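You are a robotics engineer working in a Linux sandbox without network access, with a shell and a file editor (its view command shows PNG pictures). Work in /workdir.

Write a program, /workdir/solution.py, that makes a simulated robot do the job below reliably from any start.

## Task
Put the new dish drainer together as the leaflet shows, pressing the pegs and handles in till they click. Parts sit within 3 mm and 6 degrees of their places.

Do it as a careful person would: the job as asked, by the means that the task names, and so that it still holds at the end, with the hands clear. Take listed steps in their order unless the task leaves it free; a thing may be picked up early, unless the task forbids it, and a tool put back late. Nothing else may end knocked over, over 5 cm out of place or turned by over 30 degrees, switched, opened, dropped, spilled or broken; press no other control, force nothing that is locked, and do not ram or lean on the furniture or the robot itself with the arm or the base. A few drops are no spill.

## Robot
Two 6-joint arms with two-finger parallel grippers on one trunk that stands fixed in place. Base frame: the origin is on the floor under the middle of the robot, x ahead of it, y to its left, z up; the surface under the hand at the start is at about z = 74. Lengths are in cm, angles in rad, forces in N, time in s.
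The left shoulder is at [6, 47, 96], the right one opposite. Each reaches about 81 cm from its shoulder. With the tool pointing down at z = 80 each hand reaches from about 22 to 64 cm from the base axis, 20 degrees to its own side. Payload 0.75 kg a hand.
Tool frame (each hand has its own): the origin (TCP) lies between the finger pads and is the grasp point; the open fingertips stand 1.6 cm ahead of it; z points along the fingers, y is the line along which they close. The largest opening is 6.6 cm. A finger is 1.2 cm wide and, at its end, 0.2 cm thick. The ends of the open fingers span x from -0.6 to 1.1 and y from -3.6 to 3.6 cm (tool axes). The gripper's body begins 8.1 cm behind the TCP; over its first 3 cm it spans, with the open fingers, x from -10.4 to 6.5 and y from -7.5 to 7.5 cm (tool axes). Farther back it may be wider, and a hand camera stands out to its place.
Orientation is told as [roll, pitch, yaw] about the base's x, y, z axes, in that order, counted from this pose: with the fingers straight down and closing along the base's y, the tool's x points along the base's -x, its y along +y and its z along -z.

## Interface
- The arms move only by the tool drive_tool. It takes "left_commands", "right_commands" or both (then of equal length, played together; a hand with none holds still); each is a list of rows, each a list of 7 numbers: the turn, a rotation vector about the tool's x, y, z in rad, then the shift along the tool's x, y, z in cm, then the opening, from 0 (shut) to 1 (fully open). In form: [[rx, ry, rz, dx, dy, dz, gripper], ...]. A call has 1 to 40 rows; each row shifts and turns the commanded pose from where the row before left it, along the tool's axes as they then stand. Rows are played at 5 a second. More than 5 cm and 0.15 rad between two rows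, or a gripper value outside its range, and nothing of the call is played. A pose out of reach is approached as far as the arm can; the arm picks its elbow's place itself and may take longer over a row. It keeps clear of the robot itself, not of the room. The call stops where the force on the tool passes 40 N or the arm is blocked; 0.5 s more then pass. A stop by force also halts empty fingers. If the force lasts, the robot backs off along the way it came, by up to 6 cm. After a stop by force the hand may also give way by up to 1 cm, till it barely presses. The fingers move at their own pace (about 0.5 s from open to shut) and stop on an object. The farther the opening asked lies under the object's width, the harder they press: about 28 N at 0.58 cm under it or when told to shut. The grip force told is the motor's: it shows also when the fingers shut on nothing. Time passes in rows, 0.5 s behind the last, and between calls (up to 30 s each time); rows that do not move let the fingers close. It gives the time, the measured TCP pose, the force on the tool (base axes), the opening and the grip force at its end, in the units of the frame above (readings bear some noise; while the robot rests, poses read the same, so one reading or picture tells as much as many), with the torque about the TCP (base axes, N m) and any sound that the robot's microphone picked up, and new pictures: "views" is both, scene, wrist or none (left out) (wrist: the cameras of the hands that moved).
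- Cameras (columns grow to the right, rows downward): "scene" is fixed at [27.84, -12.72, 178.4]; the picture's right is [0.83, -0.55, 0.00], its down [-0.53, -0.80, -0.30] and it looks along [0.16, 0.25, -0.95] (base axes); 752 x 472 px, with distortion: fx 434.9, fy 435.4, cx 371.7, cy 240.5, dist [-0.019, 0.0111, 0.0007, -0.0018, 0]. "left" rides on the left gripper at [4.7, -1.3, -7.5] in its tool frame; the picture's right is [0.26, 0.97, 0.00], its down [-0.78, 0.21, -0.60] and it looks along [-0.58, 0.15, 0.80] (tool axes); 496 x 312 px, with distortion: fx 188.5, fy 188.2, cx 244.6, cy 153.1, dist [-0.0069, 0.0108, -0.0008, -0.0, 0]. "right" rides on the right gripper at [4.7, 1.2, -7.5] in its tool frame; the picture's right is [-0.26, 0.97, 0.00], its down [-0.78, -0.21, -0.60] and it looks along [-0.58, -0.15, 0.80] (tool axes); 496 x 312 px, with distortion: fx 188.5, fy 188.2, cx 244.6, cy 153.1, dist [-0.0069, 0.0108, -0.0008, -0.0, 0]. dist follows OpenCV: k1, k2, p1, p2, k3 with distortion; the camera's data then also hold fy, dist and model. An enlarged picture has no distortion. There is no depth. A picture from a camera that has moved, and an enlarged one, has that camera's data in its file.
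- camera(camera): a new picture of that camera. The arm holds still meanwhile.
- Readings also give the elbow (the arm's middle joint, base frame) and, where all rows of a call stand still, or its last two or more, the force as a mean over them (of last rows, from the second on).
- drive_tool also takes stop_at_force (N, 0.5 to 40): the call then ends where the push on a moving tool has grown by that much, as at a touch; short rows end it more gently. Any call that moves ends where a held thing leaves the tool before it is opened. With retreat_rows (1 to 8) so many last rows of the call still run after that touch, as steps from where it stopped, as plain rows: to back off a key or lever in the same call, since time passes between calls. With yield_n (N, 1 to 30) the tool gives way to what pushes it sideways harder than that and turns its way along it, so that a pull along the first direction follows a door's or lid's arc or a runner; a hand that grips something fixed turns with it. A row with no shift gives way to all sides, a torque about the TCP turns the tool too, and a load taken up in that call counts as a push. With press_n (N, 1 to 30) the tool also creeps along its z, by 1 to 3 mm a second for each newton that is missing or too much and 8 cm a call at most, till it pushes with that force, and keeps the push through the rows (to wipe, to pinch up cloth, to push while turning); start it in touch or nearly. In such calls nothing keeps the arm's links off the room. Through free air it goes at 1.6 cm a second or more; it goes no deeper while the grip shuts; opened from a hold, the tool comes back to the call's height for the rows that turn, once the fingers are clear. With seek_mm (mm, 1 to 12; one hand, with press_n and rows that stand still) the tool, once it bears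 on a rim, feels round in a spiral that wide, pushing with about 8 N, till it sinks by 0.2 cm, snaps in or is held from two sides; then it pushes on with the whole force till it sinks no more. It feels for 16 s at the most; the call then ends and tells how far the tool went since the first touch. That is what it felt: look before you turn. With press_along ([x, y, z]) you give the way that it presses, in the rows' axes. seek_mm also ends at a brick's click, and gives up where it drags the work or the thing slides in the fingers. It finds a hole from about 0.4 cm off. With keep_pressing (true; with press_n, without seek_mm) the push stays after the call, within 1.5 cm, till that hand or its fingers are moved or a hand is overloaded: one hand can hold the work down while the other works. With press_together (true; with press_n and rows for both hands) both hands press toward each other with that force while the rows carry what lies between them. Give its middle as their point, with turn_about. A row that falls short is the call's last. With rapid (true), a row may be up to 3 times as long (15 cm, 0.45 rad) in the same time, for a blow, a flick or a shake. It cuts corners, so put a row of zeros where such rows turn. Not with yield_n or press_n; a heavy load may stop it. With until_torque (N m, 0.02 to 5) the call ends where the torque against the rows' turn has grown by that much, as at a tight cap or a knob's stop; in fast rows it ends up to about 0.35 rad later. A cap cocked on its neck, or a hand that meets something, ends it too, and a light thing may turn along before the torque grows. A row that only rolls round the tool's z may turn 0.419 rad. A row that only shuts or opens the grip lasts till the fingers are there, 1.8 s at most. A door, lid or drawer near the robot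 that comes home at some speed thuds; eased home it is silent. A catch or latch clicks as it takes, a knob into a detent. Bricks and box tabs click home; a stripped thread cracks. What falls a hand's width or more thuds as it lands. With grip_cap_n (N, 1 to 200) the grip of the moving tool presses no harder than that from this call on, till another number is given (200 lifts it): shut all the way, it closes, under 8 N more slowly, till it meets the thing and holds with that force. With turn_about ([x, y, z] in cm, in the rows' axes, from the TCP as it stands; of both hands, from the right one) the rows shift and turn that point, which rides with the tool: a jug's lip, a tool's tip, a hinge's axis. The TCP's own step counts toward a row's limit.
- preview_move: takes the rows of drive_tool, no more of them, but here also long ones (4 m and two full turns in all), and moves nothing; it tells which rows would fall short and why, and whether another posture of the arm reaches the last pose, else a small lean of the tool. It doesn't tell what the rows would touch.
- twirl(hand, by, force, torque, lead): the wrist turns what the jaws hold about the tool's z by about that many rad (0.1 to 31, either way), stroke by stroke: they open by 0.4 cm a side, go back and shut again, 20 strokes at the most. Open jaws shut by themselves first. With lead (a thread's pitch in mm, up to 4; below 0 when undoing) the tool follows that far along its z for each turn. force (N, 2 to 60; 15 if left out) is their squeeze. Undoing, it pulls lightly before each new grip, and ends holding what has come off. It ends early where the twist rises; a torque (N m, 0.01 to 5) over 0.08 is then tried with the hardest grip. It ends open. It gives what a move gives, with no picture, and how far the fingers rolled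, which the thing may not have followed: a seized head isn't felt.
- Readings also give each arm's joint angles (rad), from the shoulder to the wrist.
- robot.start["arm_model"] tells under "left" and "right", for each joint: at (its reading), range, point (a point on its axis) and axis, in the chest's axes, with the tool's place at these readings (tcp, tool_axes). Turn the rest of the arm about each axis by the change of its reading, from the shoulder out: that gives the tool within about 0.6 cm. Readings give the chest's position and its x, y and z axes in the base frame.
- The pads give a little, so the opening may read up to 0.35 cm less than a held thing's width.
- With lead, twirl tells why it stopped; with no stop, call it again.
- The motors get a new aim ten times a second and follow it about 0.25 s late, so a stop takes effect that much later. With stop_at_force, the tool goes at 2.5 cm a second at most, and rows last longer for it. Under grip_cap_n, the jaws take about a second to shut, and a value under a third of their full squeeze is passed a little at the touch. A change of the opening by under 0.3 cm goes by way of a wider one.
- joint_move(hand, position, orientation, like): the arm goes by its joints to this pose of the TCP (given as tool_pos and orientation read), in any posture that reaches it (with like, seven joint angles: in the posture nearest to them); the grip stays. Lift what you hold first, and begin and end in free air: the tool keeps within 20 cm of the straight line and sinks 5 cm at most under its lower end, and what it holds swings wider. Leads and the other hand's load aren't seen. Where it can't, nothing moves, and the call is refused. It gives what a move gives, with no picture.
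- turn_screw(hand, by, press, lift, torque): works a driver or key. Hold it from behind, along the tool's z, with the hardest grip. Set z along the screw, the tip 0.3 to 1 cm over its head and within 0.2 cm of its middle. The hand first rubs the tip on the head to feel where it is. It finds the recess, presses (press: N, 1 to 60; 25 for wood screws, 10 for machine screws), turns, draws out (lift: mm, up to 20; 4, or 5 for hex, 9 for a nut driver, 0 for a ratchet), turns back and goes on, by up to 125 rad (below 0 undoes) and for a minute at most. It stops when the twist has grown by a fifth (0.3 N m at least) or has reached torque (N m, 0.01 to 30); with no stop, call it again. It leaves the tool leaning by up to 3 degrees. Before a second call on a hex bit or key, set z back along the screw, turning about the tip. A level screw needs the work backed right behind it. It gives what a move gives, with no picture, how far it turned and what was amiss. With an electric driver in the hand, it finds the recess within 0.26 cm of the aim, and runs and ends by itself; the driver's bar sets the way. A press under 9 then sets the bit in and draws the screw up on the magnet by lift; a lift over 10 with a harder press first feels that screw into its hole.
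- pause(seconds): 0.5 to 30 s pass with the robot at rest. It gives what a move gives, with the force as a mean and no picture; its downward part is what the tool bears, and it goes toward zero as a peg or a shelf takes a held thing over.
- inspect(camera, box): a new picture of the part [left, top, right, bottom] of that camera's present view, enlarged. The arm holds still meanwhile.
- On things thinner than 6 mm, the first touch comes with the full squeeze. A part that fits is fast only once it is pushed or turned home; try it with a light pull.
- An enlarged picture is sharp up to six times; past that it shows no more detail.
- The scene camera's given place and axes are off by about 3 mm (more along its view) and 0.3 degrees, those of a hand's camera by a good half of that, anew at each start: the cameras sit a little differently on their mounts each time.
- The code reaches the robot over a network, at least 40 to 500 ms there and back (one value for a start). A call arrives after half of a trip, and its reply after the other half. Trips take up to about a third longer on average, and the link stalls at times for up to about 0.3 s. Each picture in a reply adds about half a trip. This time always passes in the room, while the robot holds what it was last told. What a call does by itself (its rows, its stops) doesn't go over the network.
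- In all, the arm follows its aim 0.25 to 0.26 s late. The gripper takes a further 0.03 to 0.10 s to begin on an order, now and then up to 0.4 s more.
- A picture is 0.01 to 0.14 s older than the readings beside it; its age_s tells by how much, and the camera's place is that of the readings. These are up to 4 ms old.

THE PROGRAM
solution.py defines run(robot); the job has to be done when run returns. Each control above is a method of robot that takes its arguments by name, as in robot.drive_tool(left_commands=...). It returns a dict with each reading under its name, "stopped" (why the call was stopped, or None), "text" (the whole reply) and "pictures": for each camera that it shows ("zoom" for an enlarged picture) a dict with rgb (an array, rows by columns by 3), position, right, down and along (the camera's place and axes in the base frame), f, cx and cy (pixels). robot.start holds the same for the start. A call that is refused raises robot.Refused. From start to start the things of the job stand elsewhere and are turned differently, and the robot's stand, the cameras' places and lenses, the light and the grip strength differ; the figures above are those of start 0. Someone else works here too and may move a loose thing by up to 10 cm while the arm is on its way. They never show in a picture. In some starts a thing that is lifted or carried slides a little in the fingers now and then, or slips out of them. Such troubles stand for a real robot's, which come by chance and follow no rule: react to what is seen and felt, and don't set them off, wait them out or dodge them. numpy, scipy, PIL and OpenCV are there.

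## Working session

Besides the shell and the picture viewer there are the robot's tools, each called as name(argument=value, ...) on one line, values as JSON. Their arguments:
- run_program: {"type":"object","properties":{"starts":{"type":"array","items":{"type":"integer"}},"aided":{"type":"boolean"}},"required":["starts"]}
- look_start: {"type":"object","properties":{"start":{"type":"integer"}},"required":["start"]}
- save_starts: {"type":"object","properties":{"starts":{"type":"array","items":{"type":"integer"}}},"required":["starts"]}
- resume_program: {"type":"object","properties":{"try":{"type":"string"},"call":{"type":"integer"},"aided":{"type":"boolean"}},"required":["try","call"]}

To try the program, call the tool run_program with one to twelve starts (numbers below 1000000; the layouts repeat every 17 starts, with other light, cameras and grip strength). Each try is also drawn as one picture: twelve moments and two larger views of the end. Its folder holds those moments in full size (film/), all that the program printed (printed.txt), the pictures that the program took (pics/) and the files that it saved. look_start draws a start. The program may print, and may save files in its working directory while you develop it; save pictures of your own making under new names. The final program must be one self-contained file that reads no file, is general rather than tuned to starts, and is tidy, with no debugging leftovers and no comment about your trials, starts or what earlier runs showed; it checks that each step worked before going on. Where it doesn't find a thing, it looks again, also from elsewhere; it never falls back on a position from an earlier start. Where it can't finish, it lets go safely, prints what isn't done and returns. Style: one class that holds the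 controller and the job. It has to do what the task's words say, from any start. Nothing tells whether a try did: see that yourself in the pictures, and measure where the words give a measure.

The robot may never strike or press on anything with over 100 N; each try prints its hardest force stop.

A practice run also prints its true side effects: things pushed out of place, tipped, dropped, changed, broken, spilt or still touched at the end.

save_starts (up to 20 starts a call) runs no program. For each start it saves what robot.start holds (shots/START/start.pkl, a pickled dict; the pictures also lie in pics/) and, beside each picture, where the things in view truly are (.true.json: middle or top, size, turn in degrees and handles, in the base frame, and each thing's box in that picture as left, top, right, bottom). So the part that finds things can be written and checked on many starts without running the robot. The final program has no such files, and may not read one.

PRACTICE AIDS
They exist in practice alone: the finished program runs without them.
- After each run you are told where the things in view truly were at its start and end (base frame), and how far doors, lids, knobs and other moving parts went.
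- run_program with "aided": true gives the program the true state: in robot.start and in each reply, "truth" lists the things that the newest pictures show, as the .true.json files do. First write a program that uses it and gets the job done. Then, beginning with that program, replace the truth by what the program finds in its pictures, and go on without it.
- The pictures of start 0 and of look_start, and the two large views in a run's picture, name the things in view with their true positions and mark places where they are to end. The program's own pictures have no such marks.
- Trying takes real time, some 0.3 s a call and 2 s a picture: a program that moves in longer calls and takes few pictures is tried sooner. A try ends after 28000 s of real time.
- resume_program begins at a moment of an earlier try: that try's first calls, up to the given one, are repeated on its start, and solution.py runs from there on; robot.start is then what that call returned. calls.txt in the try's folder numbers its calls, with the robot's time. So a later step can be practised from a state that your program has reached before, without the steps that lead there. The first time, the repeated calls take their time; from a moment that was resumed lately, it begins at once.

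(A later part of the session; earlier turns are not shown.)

```bash
cd /workdir; cat dev/x2.py dev/x4.py dev/s2.py dev/s3.py dev/x3.py dev/build.py dev/vs.py dev/util.py; ls runs | tail -30; cat runs/014*/log.txt | head -120
```

```text
def run(robot):
    job=DrainerJob(robot)
    for h in SHOULDER: job.park(h)
    true_survey(job)
    for i in (0,1,2,3): do(job,'left',i,i==0)
    job.park('left')
    for i in (6,8,11,12): do(job,'right',i,True)
    job.park('right')
    shot(job,job.dishes['base'][:3,3],16,'end')
def run(robot):
    job=DrainerJob(robot)
    for h in SHOULDER: job.park(h)
    true_survey(job)
    out={'start':{k:v for k,v in robot.start.items() if k!='pictures'}}
    r=robot.inspect(camera='scene',box=[0,0,752,472]); out['full']=r['pictures']['zoom']; out['truth']=r['truth']; out['dishes']=job.dishes
    out['cups']=[p.at for p in job.parts if p.kind=='cup']
    c=make_view(r['pictures']['zoom'])
    out['zooms']=[]
    for P,half in [(T[:3,3],21 if k=='base' else 19) for k,T in job.dishes.items()]+[(T[:3,3]+[0,0,5],10) for T in out['cups']]:
        (u,v),d=project(c,P); a=half*c.f/d
        box=[max(0,int(u-a)),max(0,int(v-a)),min(752,int(u+a)),min(472,int(v+a))]
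        out['zooms'].append((box,robot.inspect(camera='scene',box=box)['pictures']['zoom']))
    pickle.dump(out,open('survey.pkl','wb'))
from util import *
from sheet import sheet
import time
S=load('a_geom.py','b_model.py','c_vision.py','e_survey.py'); globals().update(S)
ims=[]
for st in range(17,29):
    D=pickle.load(open(f'runs/015_start{st}/survey.pkl','rb')); v=make_view(D['full']); t0=time.time()
    m=colours(v); print(st,'edge',table_edge(v,m))
    im=np.zeros(v.rgb.shape,np.uint8); im[m.wood]=(0,60,120); im[m.grey]=(200,200,200); im[m.tray]=(0,220,220); im[m.red]=(0,0,255); im[m.teal]=(255,200,0)
    ims.append(cv2.resize(im,None,fx=.62,fy=.62,interpolation=cv2.INTER_AREA))
    for k,kind in enumerate(D['dishes']):
        cont=[(kk,flat(x,y,FLOOR_Z)) for kk,x,y in HOLDERS.get(kind,[])]
        G=dish_guesses(v,m,kind); fits=[fit_flat(v,kind,cont,T) for T in G]
        T,sc=max(fits,key=lambda f:f[1]); Tt=D['dishes'][kind]
        z=make_view(D['zooms'][k][1]); T2,sc2=fit_flat(z,kind,cont,T,slack=3)
        print('  ',kind,np.array([f[1] for f in fits]),step_between(Tt,T)[[0,1,5]],'zoom %.2f'%sc2,step_between(Tt,T2)[[0,1,5]])
    G=cup_guesses(v,m); print('   cups',np.array(G).tolist(),[T[:2,3] for T in D['cups']],'%.1fs'%(time.time()-t0))
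cv2.imwrite('a.png',sheet(ims,4))
from util import *
from sheet import sheet
import time
S=load('a_geom.py','b_model.py','c_vision.py','e_survey.py'); globals().update(S)
ims=[]
for st in range(17,29):
    D=pickle.load(open(f'runs/015_start{st}/survey.pkl','rb')); v=make_view(D['full']); t0=time.time()
    m=colours(v); G=cup_guesses(v,m); print(st,np.array(G).tolist())
    others=[(kk,D['dishes'][t]@flat(x,y,FLOOR_Z),1) for t in HOLDERS for kk,x,y in HOLDERS[t]]
    for g in G:
        k=int(np.argmin([np.hypot(*(T[:2,3]-g)) for T in D['cups']])); Tt=D['cups'][k]
        for name,view in(('full',v),('zoom',make_view(D['zooms'][3+k][1]))):
            fits=[fit_flat(view,'cup',[],flat(*g,Tt[2,3],a),others,1.5,0.2,2 if name=='full' else 4) for a in (0,0.52,1.05)]
            T,sc=max(fits,key=lambda f:f[1]); d=step_between(Tt,T)
            print('   ',name,np.array([f[1] for f in fits]),d[:2],'%.0f'%np.degrees(wrap(d[5],np.pi/2)))
    print(time.time()-t0)
def run(robot):
    job=DrainerJob(robot); log=[]; h='left'; arm=job.arms[h]; rng=np.random.default_rng(0)
    job.park('right')
    def rec(tag):
        s=job.state; log.append(dict(tag=tag,aim=arm.aim.copy(),read=job.read(h),j=s[h+'_joint angles'],F=s[h+'_force'],M=s[h+'_wrist_torque'],text=s['text'],truth=s.get('truth')))
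    for p,o in (((31,16,77),(0,0,-0.6)),((63,21,77),(0,-0.38,0))):
        T=tool_pose(p,o)
        job.go(h,lifted(job.tool(h),92-job.tool(h)[2,3]),lifted(T,15),opening=0)
        foot=T[2,:3]*-8
        for k in range(4):
            A=moved(T,np.r_[rng.normal(0,.2,2),3,rng.normal(0,.01,3)]); job.settle(h,A,foot,0.06)
            job.state=robot.pause(seconds=2); job.note('later',carry(job.tool(h),foot)-carry(A,foot))
            for d in (-0.8,-1.8):
                job.go(h,lifted(A,d),pace=0.4); job.note('  down',carry(job.tool(h),foot)-carry(lifted(A,d),foot))
            job.go(h,A,pace=0.6); job.note('  up',carry(job.tool(h),foot)-carry(A,foot))
        job.go(h,lifted(T,-1.9),pace=0.5); rec('touch')
        q=joints_of(h,arm.aim)+[0,0.012,0.01,0,0,0]
        for j in range(6):
            for s in (-1,1):
                job.drive(h,[pose_of(h,q+np.eye(6)[j]*s*[.012,.008,.014,.025,.02,.03][j])]*4); rec('j%d'%j)
        job.go(h,T); job.go(h,lifted(T,-1.0),pace=0.5); rec('near')
        for kw in (dict(press_n=15),dict(press_n=15,yield_n=1)):
            job.state=robot.drive_tool(left_commands=[[0]*7]*15,views='none',press_along=(-job.read(h)[2,:3]).tolist(),**kw); rec(str(kw))
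            job.state=robot.pause(seconds=0.5); rec('after')
            arm.aim=job.read(h); arm.sag[:]=0
            job.go(h,T); rec('back'); job.go(h,lifted(T,-1.0),pace=0.5)
    pickle.dump(log,open('k.pkl','wb'))
    job.go(h,lifted(T,15))
import sys,os
HERE=os.path.dirname(os.path.abspath(__file__))
open('/workdir/solution.py','w').write(''.join(open(os.path.join(HERE,n)).read() for n in sys.argv[1:]))
from sheet import *
d=sys.argv[1]; cols=int(sys.argv[2]); sc=float(sys.argv[3])
ims=[cv2.resize(cv2.imread(f'{d}/v{int(a):03d}.jpg'),None,fx=sc,fy=sc,interpolation=cv2.INTER_AREA) for a in sys.argv[4:]]
cv2.imwrite('/workdir/a.png',sheet(ims,cols))
import os,sys,pickle,json,glob
HERE=os.path.dirname(os.path.abspath(__file__))
def load(*names):
    ns={}
    for n in names:
        p=os.path.join(HERE,n); exec(compile(open(p).read(),p,'exec'),ns)
    return ns
import numpy as np, cv2
np.set_printoptions(precision=3,suppress=True,linewidth=200)
def readpic(png):
    p=json.load(open(png[:-4]+'.json')); p={k:(np.array(v) if isinstance(v,list) else v) for k,v in p.items()}
    p['rgb']=cv2.imread(png)[:,:,::-1].copy(); return p
def draw(S,view,items,scale=2,gamma=0.8):
    im=cv2.resize((255*(view.rgb/255.)**gamma).astype(np.uint8)[:,:,::-1],None,fx=scale,fy=scale,interpolation=cv2.INTER_CUBIC).copy()
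    for rows,T in items:
        if not len(rows): continue
        px,n,way,w=S['match_edges'](view,rows,T,2.5)
        for p,nn,a,b in zip(px,n,way,w):
            q=(p+0.5)*scale-0.5; t=nn[::-1]*[1,-1]*1.5
            col=(0,255,0) if b>0.2 and abs(a)<1.2 else (255,0,255)
            cv2.line(im,tuple(np.rint((q-t)*8).astype(int)),tuple(np.rint((q+t)*8).astype(int)),col,1,cv2.LINE_AA,3)
    return im
002_start7
003_start1
004_start6
005_start7
006_start16
007_start16
008_start7
009_start1
009_start13
009_start6
009_start9
010_start9
011_start9
012_start9
013_start9
014_start12
015_start17
015_start18
015_start19
015_start20
015_start21
015_start22
015_start23
015_start24
015_start25
015_start26
015_start27
015_start28
7 choose tall 0.00 (0.00 0 0) 3.14 
7 choose tall 0.00 (0.00 0 0) 3.14 
7 choose tall 0.00 (0.00 0 0) 3.14 
12 hand hoop_tray 0.74 [0.18 0.02 -0.01 | -0.6 0.0 3.0] #0
12 part 0.87 [-0.05 -0.09 -0.00 | -0.6 -0.1 0.2] 
15 settle [-0.01 -0.12 -0.06] [-0.01  0.   -0.  ] 
15 hand hoop_tray 0.71 [0.17 -0.00 -0.00 | -0.6 -0.0 3.1] #1
15 part 0.85 [-0.06 -0.09 -0.00 | -0.6 -0.3 0.2] 
18 settle [-0.02  0.03  0.03] [0. 0. 0.] 
20 grip 0.67 22.10 
24 held 0.96 [-0.17 -0.00 -0.04 | 0.0 -1.0 0.2] 
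24 lifted 0.67 #2
30 held 0.96 [0.06 -0.01 0.07 | -0.5 -0.0 0.2] 
30 hand base 0.61 [0.14 -0.08 -0.06 | -0.9 -0.1 2.9] #3
30 off [-0.05 0.32 10.51 | 0.5 -0.8 -0.3] TRUE d [-0.03  0.31] z 10.0 yaw -1 tilt 2 base [44.5, 1.2] 1.0  
34 settle [ 0.21  0.24 -0.08] [ 0.01 -0.01  0.  ] 
36 settle [-0.06  0.15 -0.24] [ 0.  0. -0.] 
38 settle [-0.1   0.17 -0.23] [ 0.  0. -0.] 
40 settle [ 0.07  0.07 -0.09] [ 0.   -0.    0.01] 
40 held 0.96 [0.03 -0.01 -0.00 | 0.0 0.2 0.1] 
40 hand base 0.63 [0.15 -0.11 -0.09 | -0.9 -0.1 3.0] #4
40 off [-0.01 0.04 2.49 | 0.1 0.2 0.3] TRUE d [0.07 0.01] z 2.0 yaw 0 tilt 2 base [44.5, 1.2] 1.0  
43 settle [ 0.17 -0.17  0.19] [-0. -0. -0.] 
45 settle [ 0.12  0.19 -0.02] [0.   0.   0.01] 
47 settle [ 0.13  0.18 -0.05] [ 0. -0.  0.] 
49 settle [-0.05  0.17 -0.27] [0. 0. 0.] 
49 held 0.89 [-0.19 -0.03 -0.02 | 0.1 -1.1 0.2] 
49 hand base 0.61 [0.10 -0.09 -0.10 | -1.0 -0.1 2.9] #5
49 off [-0.10 -0.01 1.33 | -1.0 0.2 -0.3] TRUE d [0.07 0.01] z 0.8 yaw 0 tilt 0 base [44.5, 1.2] 1.0  
51 down [-0.07 -0.01 0.88 | 0.2 0.2 -0.2] [-1.7, 3.3, -0.6] TRUE d [ 0.07 -0.09] z 0.4 yaw 0 tilt 2 base [44.5, 1.2] 1.0  
53 down [0.18 -0.16 0.77 | -0.0 -0.2 -0.1] [1.9, -0.6, 4.3] TRUE d [ 0.17 -0.09] z 0.2 yaw 0 tilt 2 base [44.5, 1.1] 1.0  
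54 down [0.25 -0.26 0.54 | -0.3 -0.2 0.1] [-0.1, 2.8, 5.8] TRUE d [ 0.17 -0.09] z 0.1 yaw 0 tilt 2 base [44.5, 0.9] 1.0  
56 push 4 [0.19 -0.24 0.53 | -0.3 -0.2 -0.1] [-1.5, 3.6, 9.9] TRUE d [ 0.17 -0.09] z 0.1 yaw 0 tilt 1 base [44.5, 0.9] 1.0  
58 push 8 [0.07 -0.23 0.50 | -0.2 0.2 0.1] [1.4, -0.5, 15.7] TRUE d [ 0.17 -0.09] z 0.1 yaw 0 tilt 1 base [44.5, 0.9] 1.0  
60 held 0.91 [-0.20 -0.07 -0.04 | 0.5 -1.3 0.0] 
60 hand base 0.56 [-0.03 -0.00 -0.08 | -1.0 -0.2 2.4] #6
60 seated [-0.07 -0.27 0.58 | -1.3 0.7 -0.3] 
62 opened TRUE d [ 0.07 -0.09] z 0.1 yaw 0 tilt 0 base [44.5, 0.9] 1.0  
65 left TRUE d [ 0.07 -0.09] z 0.1 yaw 0 tilt 0 base [44.5, 0.9] 1.0  
65 choose tall 0.00 (0.00 0 0) 3.14 
65 choose tall 0.00 (0.00 0 0) 3.14 
69 hand hoop_tray 0.71 [0.13 0.06 -0.01 | -0.5 0.3 3.0] #7
69 part 0.81 [-0.04 -0.02 0.00 | -0.1 -0.0 -0.1] 
72 settle [-0.02 -0.46 -0.07] [-0.02  0.01  0.  ] 
74 settle [-0.15  0.09 -0.16] [-0.    0.01  0.  ] 
76 settle [-0.03  0.   -0.07] [-0.   -0.   -0.01] 
76 hand hoop_tray 0.68 [0.13 0.06 -0.01 | -0.5 0.3 3.0] #8
76 part 0.87 [-0.08 -0.11 -0.00 | -0.7 -0.3 0.1] 
79 settle [ 0.03 -0.2   0.28] [ 0. -0. -0.] 
81 settle [ 0.14 -0.04  0.06] [-0.   -0.01 -0.01] 
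83 settle [-0.07  0.06 -0.33] [0.   0.01 0.  ] 
85 settle [ 0.01  0.15 -0.29] [-0.    0.01 -0.  ] 
87 grip 0.64 21.90 
90 held 0.93 [-0.10 0.07 -0.11 | 0.3 -1.1 0.1] 
90 lifted 0.64 #9
95 held 0.88 [-0.00 0.01 -0.05 | 0.1 -0.1 0.1] 
95 hand base 0.61 [-0.18 0.14 -0.11 | -0.8 -0.0 2.4] #10
95 off [0.13 0.26 10.86 | -0.1 -0.7 -0.6] TRUE d [0.07 0.16] z 10.9 yaw 0 tilt 1 base [44.5, 0.9] 1.0  
99 settle [0.55 0.22 0.07] [ 0.01 -0.02  0.01] 
101 settle [-0.13 -0.   -0.01] [ 0. -0. -0.] 
101 held 0.92 [0.02 -0.01 -0.05 | -0.2 0.3 0.2] 
101 hand base 0.65 [-0.20 0.08 -0.13 | -0.8 -0.1 2.4] #11
101 off [-0.24 -0.03 2.64 | 0.5 -0.3 -0.3] TRUE d [-0.13 -0.14] z 2.6 yaw 0 tilt 2 base [44.5, 0.9] 1.0  
103 settle [-0.15  0.05 -0.06] [ 0.  0. -0.] 
105 settle [0.1  0.07 0.08] [-0. -0.  0.] 
108 settle [0.22 0.   0.23] [-0.  0. -0.] 
110 settle [-0.04  0.08 -0.14] [0. 0. 0.] 
110 held 0.91 [0.01 -0.02 -0.07 | 0.0 0.0 0.1] 
110 hand base 0.65 [-0.18 0.08 -0.13 | -0.8 -0.1 2.4] #12
110 off [-0.08 0.06 1.53 | 0.1 0.2 -0.0] TRUE d [ 0.07 -0.04] z 1.5 yaw 1 tilt 1 base [44.5, 0.9] 1.0  
112 down [0.19 -0.05 1.15 | -0.4 -0.1 0.0] [1.9, -1.1, 2.5] TRUE d [ 0.17 -0.14] z 1.1 yaw 1 tilt 1 base [44.5, 0.9] 1.0  
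113 down [0.49 0.02 1.06 | -0.4 -0.4 0.3] [-0.2, 3.4, 0.9] TRUE d [ 0.17 -0.04] z 1.0 yaw 1 tilt 3 base [44.6, 0.8] 1.0  
115 down [0.60 -0.01 0.64 | -0.7 -0.6 0.2] [0.3, 1.9, 5.4] TRUE d [ 0.27 -0.04] z 1.0 yaw 1 tilt 3 base [44.6, 0.8] 1.0  
117 push 4 [0.59 0.22 0.10 | -0.4 -0.5 -0.1] [1.7, -0.3, 1.8] TRUE d [0.27 0.16] z 0.5 yaw 0 tilt 4 base [44.6, 0.8] 1.0  
120 push 8 [0.03 0.08 -0.38 | -0.3 0.0 -0.3] [-2.7, 2.1, 9.1] TRUE d [-0.03  0.06] z 0.1 yaw 0 tilt 1 base [44.6, 0.8] 1.0  
121 held 0.73 [-0.08 -0.09 -0.09 | 1.0 -0.5 -0.1] 
121 hand base 0.62 [-0.23 0.08 -0.14 | -0.6 -0.0 2.4] #13
121 seated [-0.10 -0.05 -0.17 | -0.6 1.0 -0.3] 
122 opened TRUE d [-0.13 -0.04] z 0.1 yaw 0 tilt 0 base [44.6, 0.8] 1.0  
126 left TRUE d [-0.13 -0.04] z 0.1 yaw 0 tilt 0 base [44.6, 0.8] 1.0  
126 choose tall 0.04 (0.00 0 0) 0.00 
131 hand hoop_tray 0.67 [0.21 0.19 -0.01 | -1.0 0.3 3.0] #14
131 part 0.87 [-0.03 -0.07 0.00 | -0.6 0.2 0.0] 
133 settle [ 0.08 -0.26 -0.2 ] [-0.01  0.   -0.  ] 
135 settle [-0.04 -0.06  0.12] [-0.   -0.01 -0.  ] 
135 hand hoop_tray 0.65 [0.19 0.15 0.00 | -0.9 0.3 2.9] #15
135 part 0.88 [-0.06 -0.12 -0.00 | -0.9 -0.1 0.2] 
138 settle [-0.09  0.08 -0.06] [ 0.    0.01 -0.  ] 
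140 settle [-0.08 -0.09 -0.2 ] [-0. -0.  0.] 
142 settle [ 0.14 -0.05 -0.01] [-0. -0.  0.] 
144 settle [-0.11  0.02 -0.21] [0. 0. 0.] 
146 grip 0.65 21.90 
150 held 0.94 [-0.08 0.06 -0.09 | -0.3 -0.4 0.2] 
150 lifted 0.65 #16
154 held 0.84 [0.03 0.02 -0.01 | -0.2 0.9 -0.2] 
154 hand base 0.66 [-0.60 0.31 -0.15 | -0.5 -0.3 2.1] #17
154 off [-0.23 0.75 11.13 | -0.7 -1.0 -0.6] TRUE d [-0.33  0.71] z 11.3 yaw 0 tilt 1 base [44.6, 0.8] 1.0  
158 settle [0.24 0.05 0.21] [-0.   -0.01 -0.  ] 
160 settle [0.09 0.31 0.05] [ 0.01 -0.    0.  ] 
162 settle [ 0.   -0.01 -0.09] [ 0.  0. -0.] 
162 held 0.84 [0.00 -0.06 -0.01 | 0.2 -0.7 0.8] 
162 hand base 0.66 [-0.52 0.30 -0.16 | -0.5 -0.4 2.2] #18
162 off [0.09 -0.02 2.52 | 1.0 -0.3 -0.9] TRUE d [-0.03 -0.09] z 2.7 yaw 0 tilt 1 base [44.6, 0.8] 1.0  
165 settle [ 0.03 -0.13 -0.06] [ 0. -0. -0.] 
167 settle [-0.09  0.09 -0.25] [0.01 0.   0.  ] 
169 settle [-0.01  0.05  0.07] [0. 0. 0.] 
169 held 0.79 [0.00 -0.04 -0.04 | 0.1 0.1 0.5] 
169 hand base 0.65 [-0.55 0.26 -0.19 | -0.5 -0.4 2.3] #19
169 off [0.01 0.11 1.73 | 0.2 -0.1 -0.4] TRUE d [-0.13  0.11] z 1.8 yaw 1 tilt 0 base [44.6, 0.8] 1.0  
171 down [0.04 -0.23 1.07 | -0.4 -0.1 -0.1] [2.6, -3.8, 0.0] TRUE d [-0.13 -0.09] z 1.2 yaw 1 tilt 1 base [44.6, 0.8] 1.0  
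173 down [0.22 -0.05 0.85 | -0.2 -0.4 -0.2] [0.2, 1.7, 0.4] TRUE d [-0.03  0.01] z 1.0 yaw 1 tilt 1 base [44.6, 0.8] 1.0  
175 down [0.22 0.07 0.29 | -0.2 -0.1 -0.2] [0.8, -0.8, -0.1] TRUE d [0.07 0.11] z 0.4 yaw 1 tilt 2 base [44.6, 0.8] 1.0  
177 push 4 [0.02 0.16 0.03 | -0.1 0.0 -0.6] [-2.3, 0.7, 3.5] TRUE d [-0.03  0.11] z 0.2 yaw 0 tilt 1 base [44.6, 0.8] 1.0  
179 push 8 [-0.22 -0.08 -0.12 | -0.4 0.3 -1.1] [-1.1, 0.1, 10.5] TRUE d [-0.23  0.01] z 0.1 yaw 0 tilt 1 base [44.6, 0.8] 1.0  
180 held 0.80 [-0.10 -0.30 -0.02 | 2.0 -0.5 -0.2] 
180 hand base 0.65 [-0.54 0.26 -0.15 | -0.3 -0.1 2.5] #20
180 seated [0.04 0.09 -0.01 | 0.5 -1.4 -0.8] 
182 opened TRUE d [0.07 0.01] z 0.1 yaw 0 tilt 0 base [44.5, 0.8] 1.0  
186 left TRUE d [0.07 0.01] z 0.1 yaw 0 tilt 0 base [44.5, 0.8] 1.0  
186 choose low 0.81 (0.00 0.20 -0.12) 3.14 
```

View /workdir/start0/pics/000_scene.png

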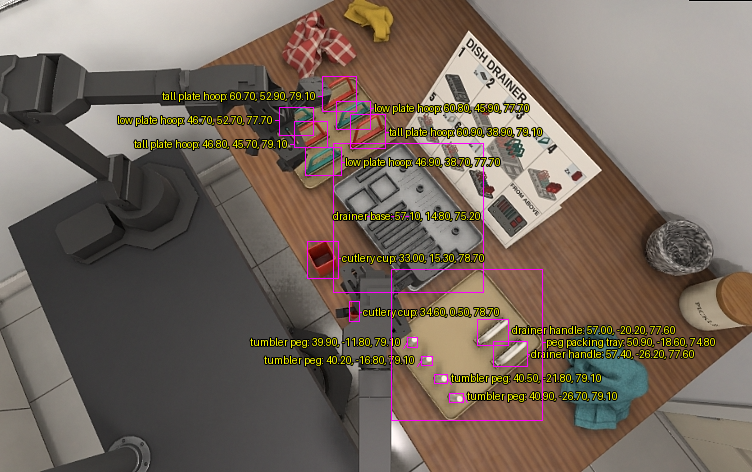

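```bash
cd /workdir; cat dev/h1.py dev/sheet.py; grep -rhi "short" runs/*/calls.txt runs/*/printed.txt 2>/dev/null | cut -c1-300 | sort | uniq -c | sort -rn | head -8; ls runs/014_start12 | head -20; head -c 1200 runs/014_start12/calls.txt; sed -n 121,330p runs/014*/log.txt | grep -v settle | cut -c1-190 | grep -A32 "choose peg" | head -70
```

```text
from util import *
from sheet import sheet
import time
S=load('a_geom.py','b_model.py','c_vision.py','d_arm.py','f_job.py'); globals().update(S)
d='runs/014_start12/pics/'
Z=sorted(glob.glob(d+'*_zoom.png')); Z=[z for z in Z if json.load(open(z[:-4]+'.json'))['position'][2]<150]
st=pickle.load(open('shots/12/start.pkl','rb'))
mount={h:inverse(tool_pose(st[h+'_tool_pos'],st[h+'_orientation']))@make_view(st['pictures'][h]).T for h in SHOULDER}
ims=[]
for hand,kind,G,op,idx in [('left','tall',grasp('tall',0,0,0),.67,[2,3,4,5,6]),('left','tall',grasp('tall',0,0,0),.64,[9,10,11,12]),('left','low',grasp('low',0,.2,-.12),.68,[23,24,25,26]),
   ('right','handle',grasp('handle',0,0,-.12),.86,[30,31,32,33]),('right','peg',grasp('peg',0,0,0),1.15,[37,38,39,40]),('right','peg',grasp('peg',0,.2,0),1.15,[44,45,46,47])]:
    at=inverse(G); at0=at
    for i in idx:
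        v=make_view(readpic(Z[i])); v.T=mount[hand]; v.fingers=(mount[hand],op); t0=time.time()
        steps=grid(span(0.6,0.15),[0],span(0.9,0.15),[0],span(0.12,0.03),[0])
        E,sc=register(v,[(kind,at,-1)],(),pose((0.25,0,0.7)),[0.4,0.15,0.5,0.05,0.05,0.02],steps,3)
        at=E@at; print(i,kind,'%.2f'%sc,step_between(at0,at)*[1,1,1,57,57,57],'%.1fs'%(time.time()-t0))
        if i in (2,3,24,31,37,38,44,46): ims.append(draw(S,v,v.fits[-1:],1.5)[:,200:560])
cv2.imwrite('a.png',sheet(ims,4))
from util import *
import sys
def sheet(ims,cols,w=None):
    h=max(i.shape[0] for i in ims); W=max(i.shape[1] for i in ims)
    rows=(len(ims)+cols-1)//cols
    out=np.zeros((rows*h,cols*W,3),np.uint8)
    for k,i in enumerate(ims): out[k//cols*h:k//cols*h+i.shape[0],k%cols*W:k%cols*W+i.shape[1]]=i
    return out
if __name__=='__main__':
    L=pickle.load(open(sys.argv[1],'rb'))
    idx=[int(a) for a in sys.argv[3:]] or range(len(L))
    for i,l in enumerate(L): print(i,l['tag'],l['cam'],l['box'],l['pic']['rgb'].shape,round(l['pic']['f']))
    cv2.imwrite('a.png',sheet([L[i]['pic']['rgb'][:,:,::-1] for i in idx],int(sys.argv[2])))
calls.txt
end.jpg
film
film.png
log.txt
pics
printed.txt
side0.jpg
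side11.jpg
side12.jpg
side8.jpg
solution.py
v000.jpg
v001.jpg
v002.jpg
v003.jpg
v004.jpg
v005.jpg
v006.jpg
v007.jpg
1 3.7 s drive_tool
2 7.4 s drive_tool
3 7.6 s camera
4 11.5 s drive_tool
5 11.7 s inspect
6 15.4 s drive_tool
7 15.6 s inspect
8 18.4 s drive_tool
9 19.9 s drive_tool
10 21.8 s drive_tool
11 23.7 s drive_tool
12 23.9 s inspect
13 25.8 s drive_tool
14 25.9 s inspect
15 30.4 s drive_tool
16 30.6 s inspect
17 33.8 s drive_tool
18 35.9 s drive_tool
19 38.0 s drive_tool
20 40.1 s drive_tool
21 40.5 s inspect
22 42.8 s drive_tool
23 44.9 s drive_tool
24 47.0 s drive_tool
25 49.1 s drive_tool
26 49.2 s inspect
27 51.1 s drive_tool
28 52.6 s drive_tool
29 54.3 s drive_tool
30 56.4 s drive_tool
31 58.5 s drive_tool
32 59.9 s drive_tool
33 60.0 s inspect
34 61.5 s drive_tool
35 63.4 s drive_tool
36 64.9 s drive_tool
37 69.4 s drive_tool
38 69.6 s inspect
39 72.1 s drive_tool
40 74.2 s drive_tool
41 76.3 s drive_tool
42 76.5 s inspect
43 79.0 s drive_tool
44 81.1 s drive_tool
45 83.2 s drive_tool
46 85.2 s drive_tool
47 86.7 s drive_tool
48 88.7 s drive_tool
49 90.5 s drive_tool
50 90.7 s inspect
51 95.2 s drive_tool
52 95.3 s inspect
53 98.7 s drive_tool
54 100.8 s drive_tool
55 101.0 s inspect
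56 103.3 s drive_tool
57 105.4 s drive_tool
58 107.5 s drive_tool
59 109.6 s drive_tool
60 109.8 s320 choose peg 0.06 (0.00 0 0) 4.71 
320 choose peg 0.06 (0.00 0 0) 4.71 
320 choose peg 0.06 (0.00 0 0) 4.71 
320 choose peg 0.06 (0.00 0 0) 4.71 
325 hand peg_tray 0.77 [0.12 0.29 0.32 | -0.5 0.2 1.7] #35
325 part 0.86 [-0.01 -0.01 -0.00 | -0.1 0.0 0.0] 
332 hand peg_tray 0.78 [0.12 0.29 0.31 | -0.4 0.2 1.7] #36
332 part 0.80 [-0.01 -0.01 -0.00 | -0.2 0.1 0.0] 
339 grip 1.18 22.10 
342 held 0.82 [-0.09 -0.10 -0.15 | -0.2 -1.5 0.0] 
342 lifted 1.15 #37
349 held 0.57 [-0.01 -0.05 0.00 | 0.1 0.0 0.0] 
349 hand base 0.69 [1.25 -0.26 0.12 | -0.1 0.1 0.7] #38
349 off [1.48 0.01 10.36 | -0.8 0.1 -1.4] TRUE d [1.47 0.06] z 10.4 yaw -20 tilt 0 base [43.8, 0.4] 1.0  
355 held 0.75 [0.02 -0.02 0.05 | 0.1 0.2 -0.0] 
355 hand base 0.76 [1.35 -0.22 0.11 | -0.3 0.3 0.8] #39
355 off [-0.17 0.20 2.20 | -0.1 0.2 0.3] TRUE d [-0.23  0.06] z 2.3 yaw -18 tilt 1 base [43.8, 0.4] 1.0  
364 held 0.79 [-0.00 -0.01 0.05 | 0.2 0.3 -0.0] 
364 hand base 0.76 [1.38 -0.21 0.12 | -0.4 0.3 0.9] #40
364 off [-0.09 0.24 1.58 | 0.7 0.2 0.2] TRUE d [-0.13  0.06] z 1.7 yaw -18 tilt 1 base [43.8, 0.4] 1.0  
366 down [0.24 0.07 1.17 | -0.1 -0.2 0.1] [-3.2, -3.9, -1.1] TRUE d [ 0.07 -0.04] z 1.3 yaw -18 tilt 1 base [43.8, 0.4] 1.0  
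368 down [0.42 0.33 1.14 | 0.4 -0.5 -0.0] [-3.3, -4.6, 3.7] TRUE d [0.17 0.16] z 1.3 yaw -18 tilt 1 base [43.8, 0.4] 1.0  
370 down [0.57 0.82 1.10 | 1.3 -0.9 -0.1] [-0.1, 0.4, 6.1] TRUE d [0.27 0.46] z 1.3 yaw -18 tilt 2 base [43.8, 0.4] 1.0  
372 push 5 [0.56 0.81 1.10 | 1.2 -0.8 -0.1] [-3.5, -2.8, 8.8] TRUE d [0.27 0.46] z 1.3 yaw -18 tilt 2 base [43.8, 0.4] 1.0  
374 push 10 [0.59 0.86 1.08 | 1.2 -0.8 -0.1] [-0.8, -0.5, 16.3] TRUE d [0.37 0.56] z 1.3 yaw -18 tilt 2 base [43.8, 0.4] 1.0  
376 push 15 [0.60 0.93 1.00 | 1.0 -0.7 -0.2] [2.1, 2.8, 19.1] TRUE d [0.37 0.56] z 1.3 yaw -17 tilt 3 base [43.8, 0.4] 1.0  
378 push 20 [0.53 0.38 0.03 | -0.0 -0.1 -0.5] [0.7, -1.0, 18.6] TRUE d [0.37 0.26] z 1.3 yaw -16 tilt 2 base [43.8, 0.4] 1.0  
380 push 25 [0.38 -0.87 -1.53 | -2.2 1.1 -1.0] [-1.2, -4.4, 19.4] TRUE d [ 0.27 -0.74] z 1.1 yaw -15 tilt 15 base [43.8, 0.4] 1.0  
383 push 30 [0.00 -3.10 -4.65 | -5.5 3.5 -1.9] [0.5, -1.6, 11.8] TRUE d [ 0.07 -4.24] z -2.0 yaw -5 tilt 76 base [44.0, 1.2] 1.0  
384 held 0.04 [0.14 -0.10 -0.00 | 0.6 0.3 0.0] 
384 hand base 0.13 [1.38 -0.21 0.12 | -0.4 0.3 0.9] #41
384 seated [0.21 -2.95 -4.28 | -5.2 3.5 -1.9] 
386 opened TRUE d [-0.03 -4.64] z -2.2 yaw -8 tilt 121 base [44.0, 1.2] 1.0  
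389 left TRUE d [-0.03 -4.64] z -2.2 yaw -9 tilt 121 base [44.0, 1.2] 1.0  
389 choose peg 0.25 (0.00 0.20 0) 0.52 
389 choose peg 0.25 (0.00 0.20 0) 0.52 
389 choose peg 0.25 (0.00 0.20 0) 0.52 
394 hand peg_tray 0.71 [0.15 0.29 0.28 | -0.6 0.4 1.7] #42
394 part 0.65 [-0.01 -0.00 -0.00 | -0.0 0.0 -0.0] 
404 hand peg_tray 0.68 [0.16 0.31 0.28 | -0.6 0.5 1.7] #43
404 part 0.62 [-0.01 0.00 -0.00 | 0.1 0.1 -0.0] 
410 grip 1.18 21.50 
414 held 0.61 [-0.12 -0.22 0.01 | 1.4 -0.4 -0.0] 
414 lifted 1.15 #44
419 held 0.13 [-0.02 -0.03 0.00 | 0.1 -0.1 -0.0] 
419 hand base 0.57 [0.29 0.03 0.16 | -0.7 0.5 0.8] #45
419 off [0.23 -0.42 10.34 | -1.0 0.2 -1.2] TRUE d [ 0.37 -0.56] z 10.5 yaw 0 tilt 2 base [44.0, 1.2] 1.0  
429 held 0.28 [0.07 -0.04 -0.03 | 0.3 0.2 -0.0] 
429 hand base 0.55 [0.33 0.00 0.13 | -0.6 0.7 0.8] #46
429 off [0.10 -0.03 2.28 | -0.1 0.2 0.2] TRUE d [ 0.17 -0.16] z 2.4 yaw 1 tilt 2 base [44.0, 1.2] 1.0  
438 held 0.29 [0.05 -0.05 -0.03 | 0.3 0.1 -0.0] 
438 hand base 0.55 [0.33 -0.03 0.10 | -0.5 0.7 0.8] #47
438 off [0.05 0.04 2.03 | 0.1 0.0 -0.2] TRUE d [ 0.07 -0.16] z 2.2 yaw 1 tilt 2 base [44.0, 1.2] 1.0  
440 down [0.09 -0.08 0.98 | -0.0 -0.2 0.2] [5.6, 3.9, 1.3] TRUE d [ 0.17 -0.26] z 1.1 yaw 1 tilt 2 base [44.0, 1.2] 1.0  
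442 down [0.06 0.00 0.86 | 0.2 -0.2 0.1] [0.5, 0.9, 0.0] TRUE d [ 0.07 -0.16] z 1.0 yaw 1 tilt 2 base [44.0, 1.2] 1.0  
444 down [0.07 0.04 0.49 | 0.2 -0.3 0.1] [0.1, -0.6, 1.5] TRUE d [ 0.07 -0.16] z 0.6 yaw 0 tilt 2 base [44.0, 1.2] 1.0  
446 push 5 [0.07 0.03 0.35 | 0.2 -0.4 0.1] [3.5, 3.9, 9.2] TRUE d [ 0.07 -0.16] z 0.5 yaw 1 tilt 2 base [44.0, 1.2] 1.0  
448 push 10 [-0.23 -0.19 -0.09 | -0.1 -0.0 0.0] [1.2, 0.9, 12.5] TRUE d [-0.13 -0.26] z 0.1 yaw 2 tilt 4 base [44.0, 1.2] 1.0 heard: snap 
450 push 15 [-0.36 -0.22 -0.24 | -0.3 0.1 0.0] [3.8, 3.9, 18.5] TRUE d [-0.23 -0.26] z 0.1 yaw 2 tilt 5 base [44.0, 1.2] 1.0  
452 push 20 [-0.81 -0.50 -0.94 | -1.0 0.7 0.1] [2.6, 4.4, 20.0] TRUE d [-0.33 -0.36] z 0.1 yaw 2 tilt 7 base [44.0, 1.2] 1.0  
454 push 25 [-2.03 -1.32 -2.95 | -2.8 2.6 0.0] [2.9, 3.2, 20.5] TRUE d [-0.43 -0.36] z 0.1 yaw 2 tilt 8 base [44.0, 1.2] 1.0  
456 push 30 [-3.75 -2.80 -5.96 | -5.7 5.5 0.2] [-0.7, -0.6, 3.7] TRUE d [-0.03 -0.16] z 0.1 yaw 2 tilt 2 base [44.0, 1.2] 1.0  
458 held 0.12 [0.22 -0.17 -0.03 | 1.0 0.6 -0.0] 
458 hand base 0.21 [0.33 -0.03 0.10 | -0.5 0.7 0.8] #48
458 seated [-3.71 -2.77 -5.95 | -5.7 5.4 0.3] 
460 opened TRUE d [-0.05 -0.13] z 0.1 yaw 1 tilt 2 base [44.1, 0.8] 2.0  
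463 left TRUE d [-0.05 -0.23] z 0.1 yaw 1 tilt 2 base [44.1, 0.8] 2.0  
```

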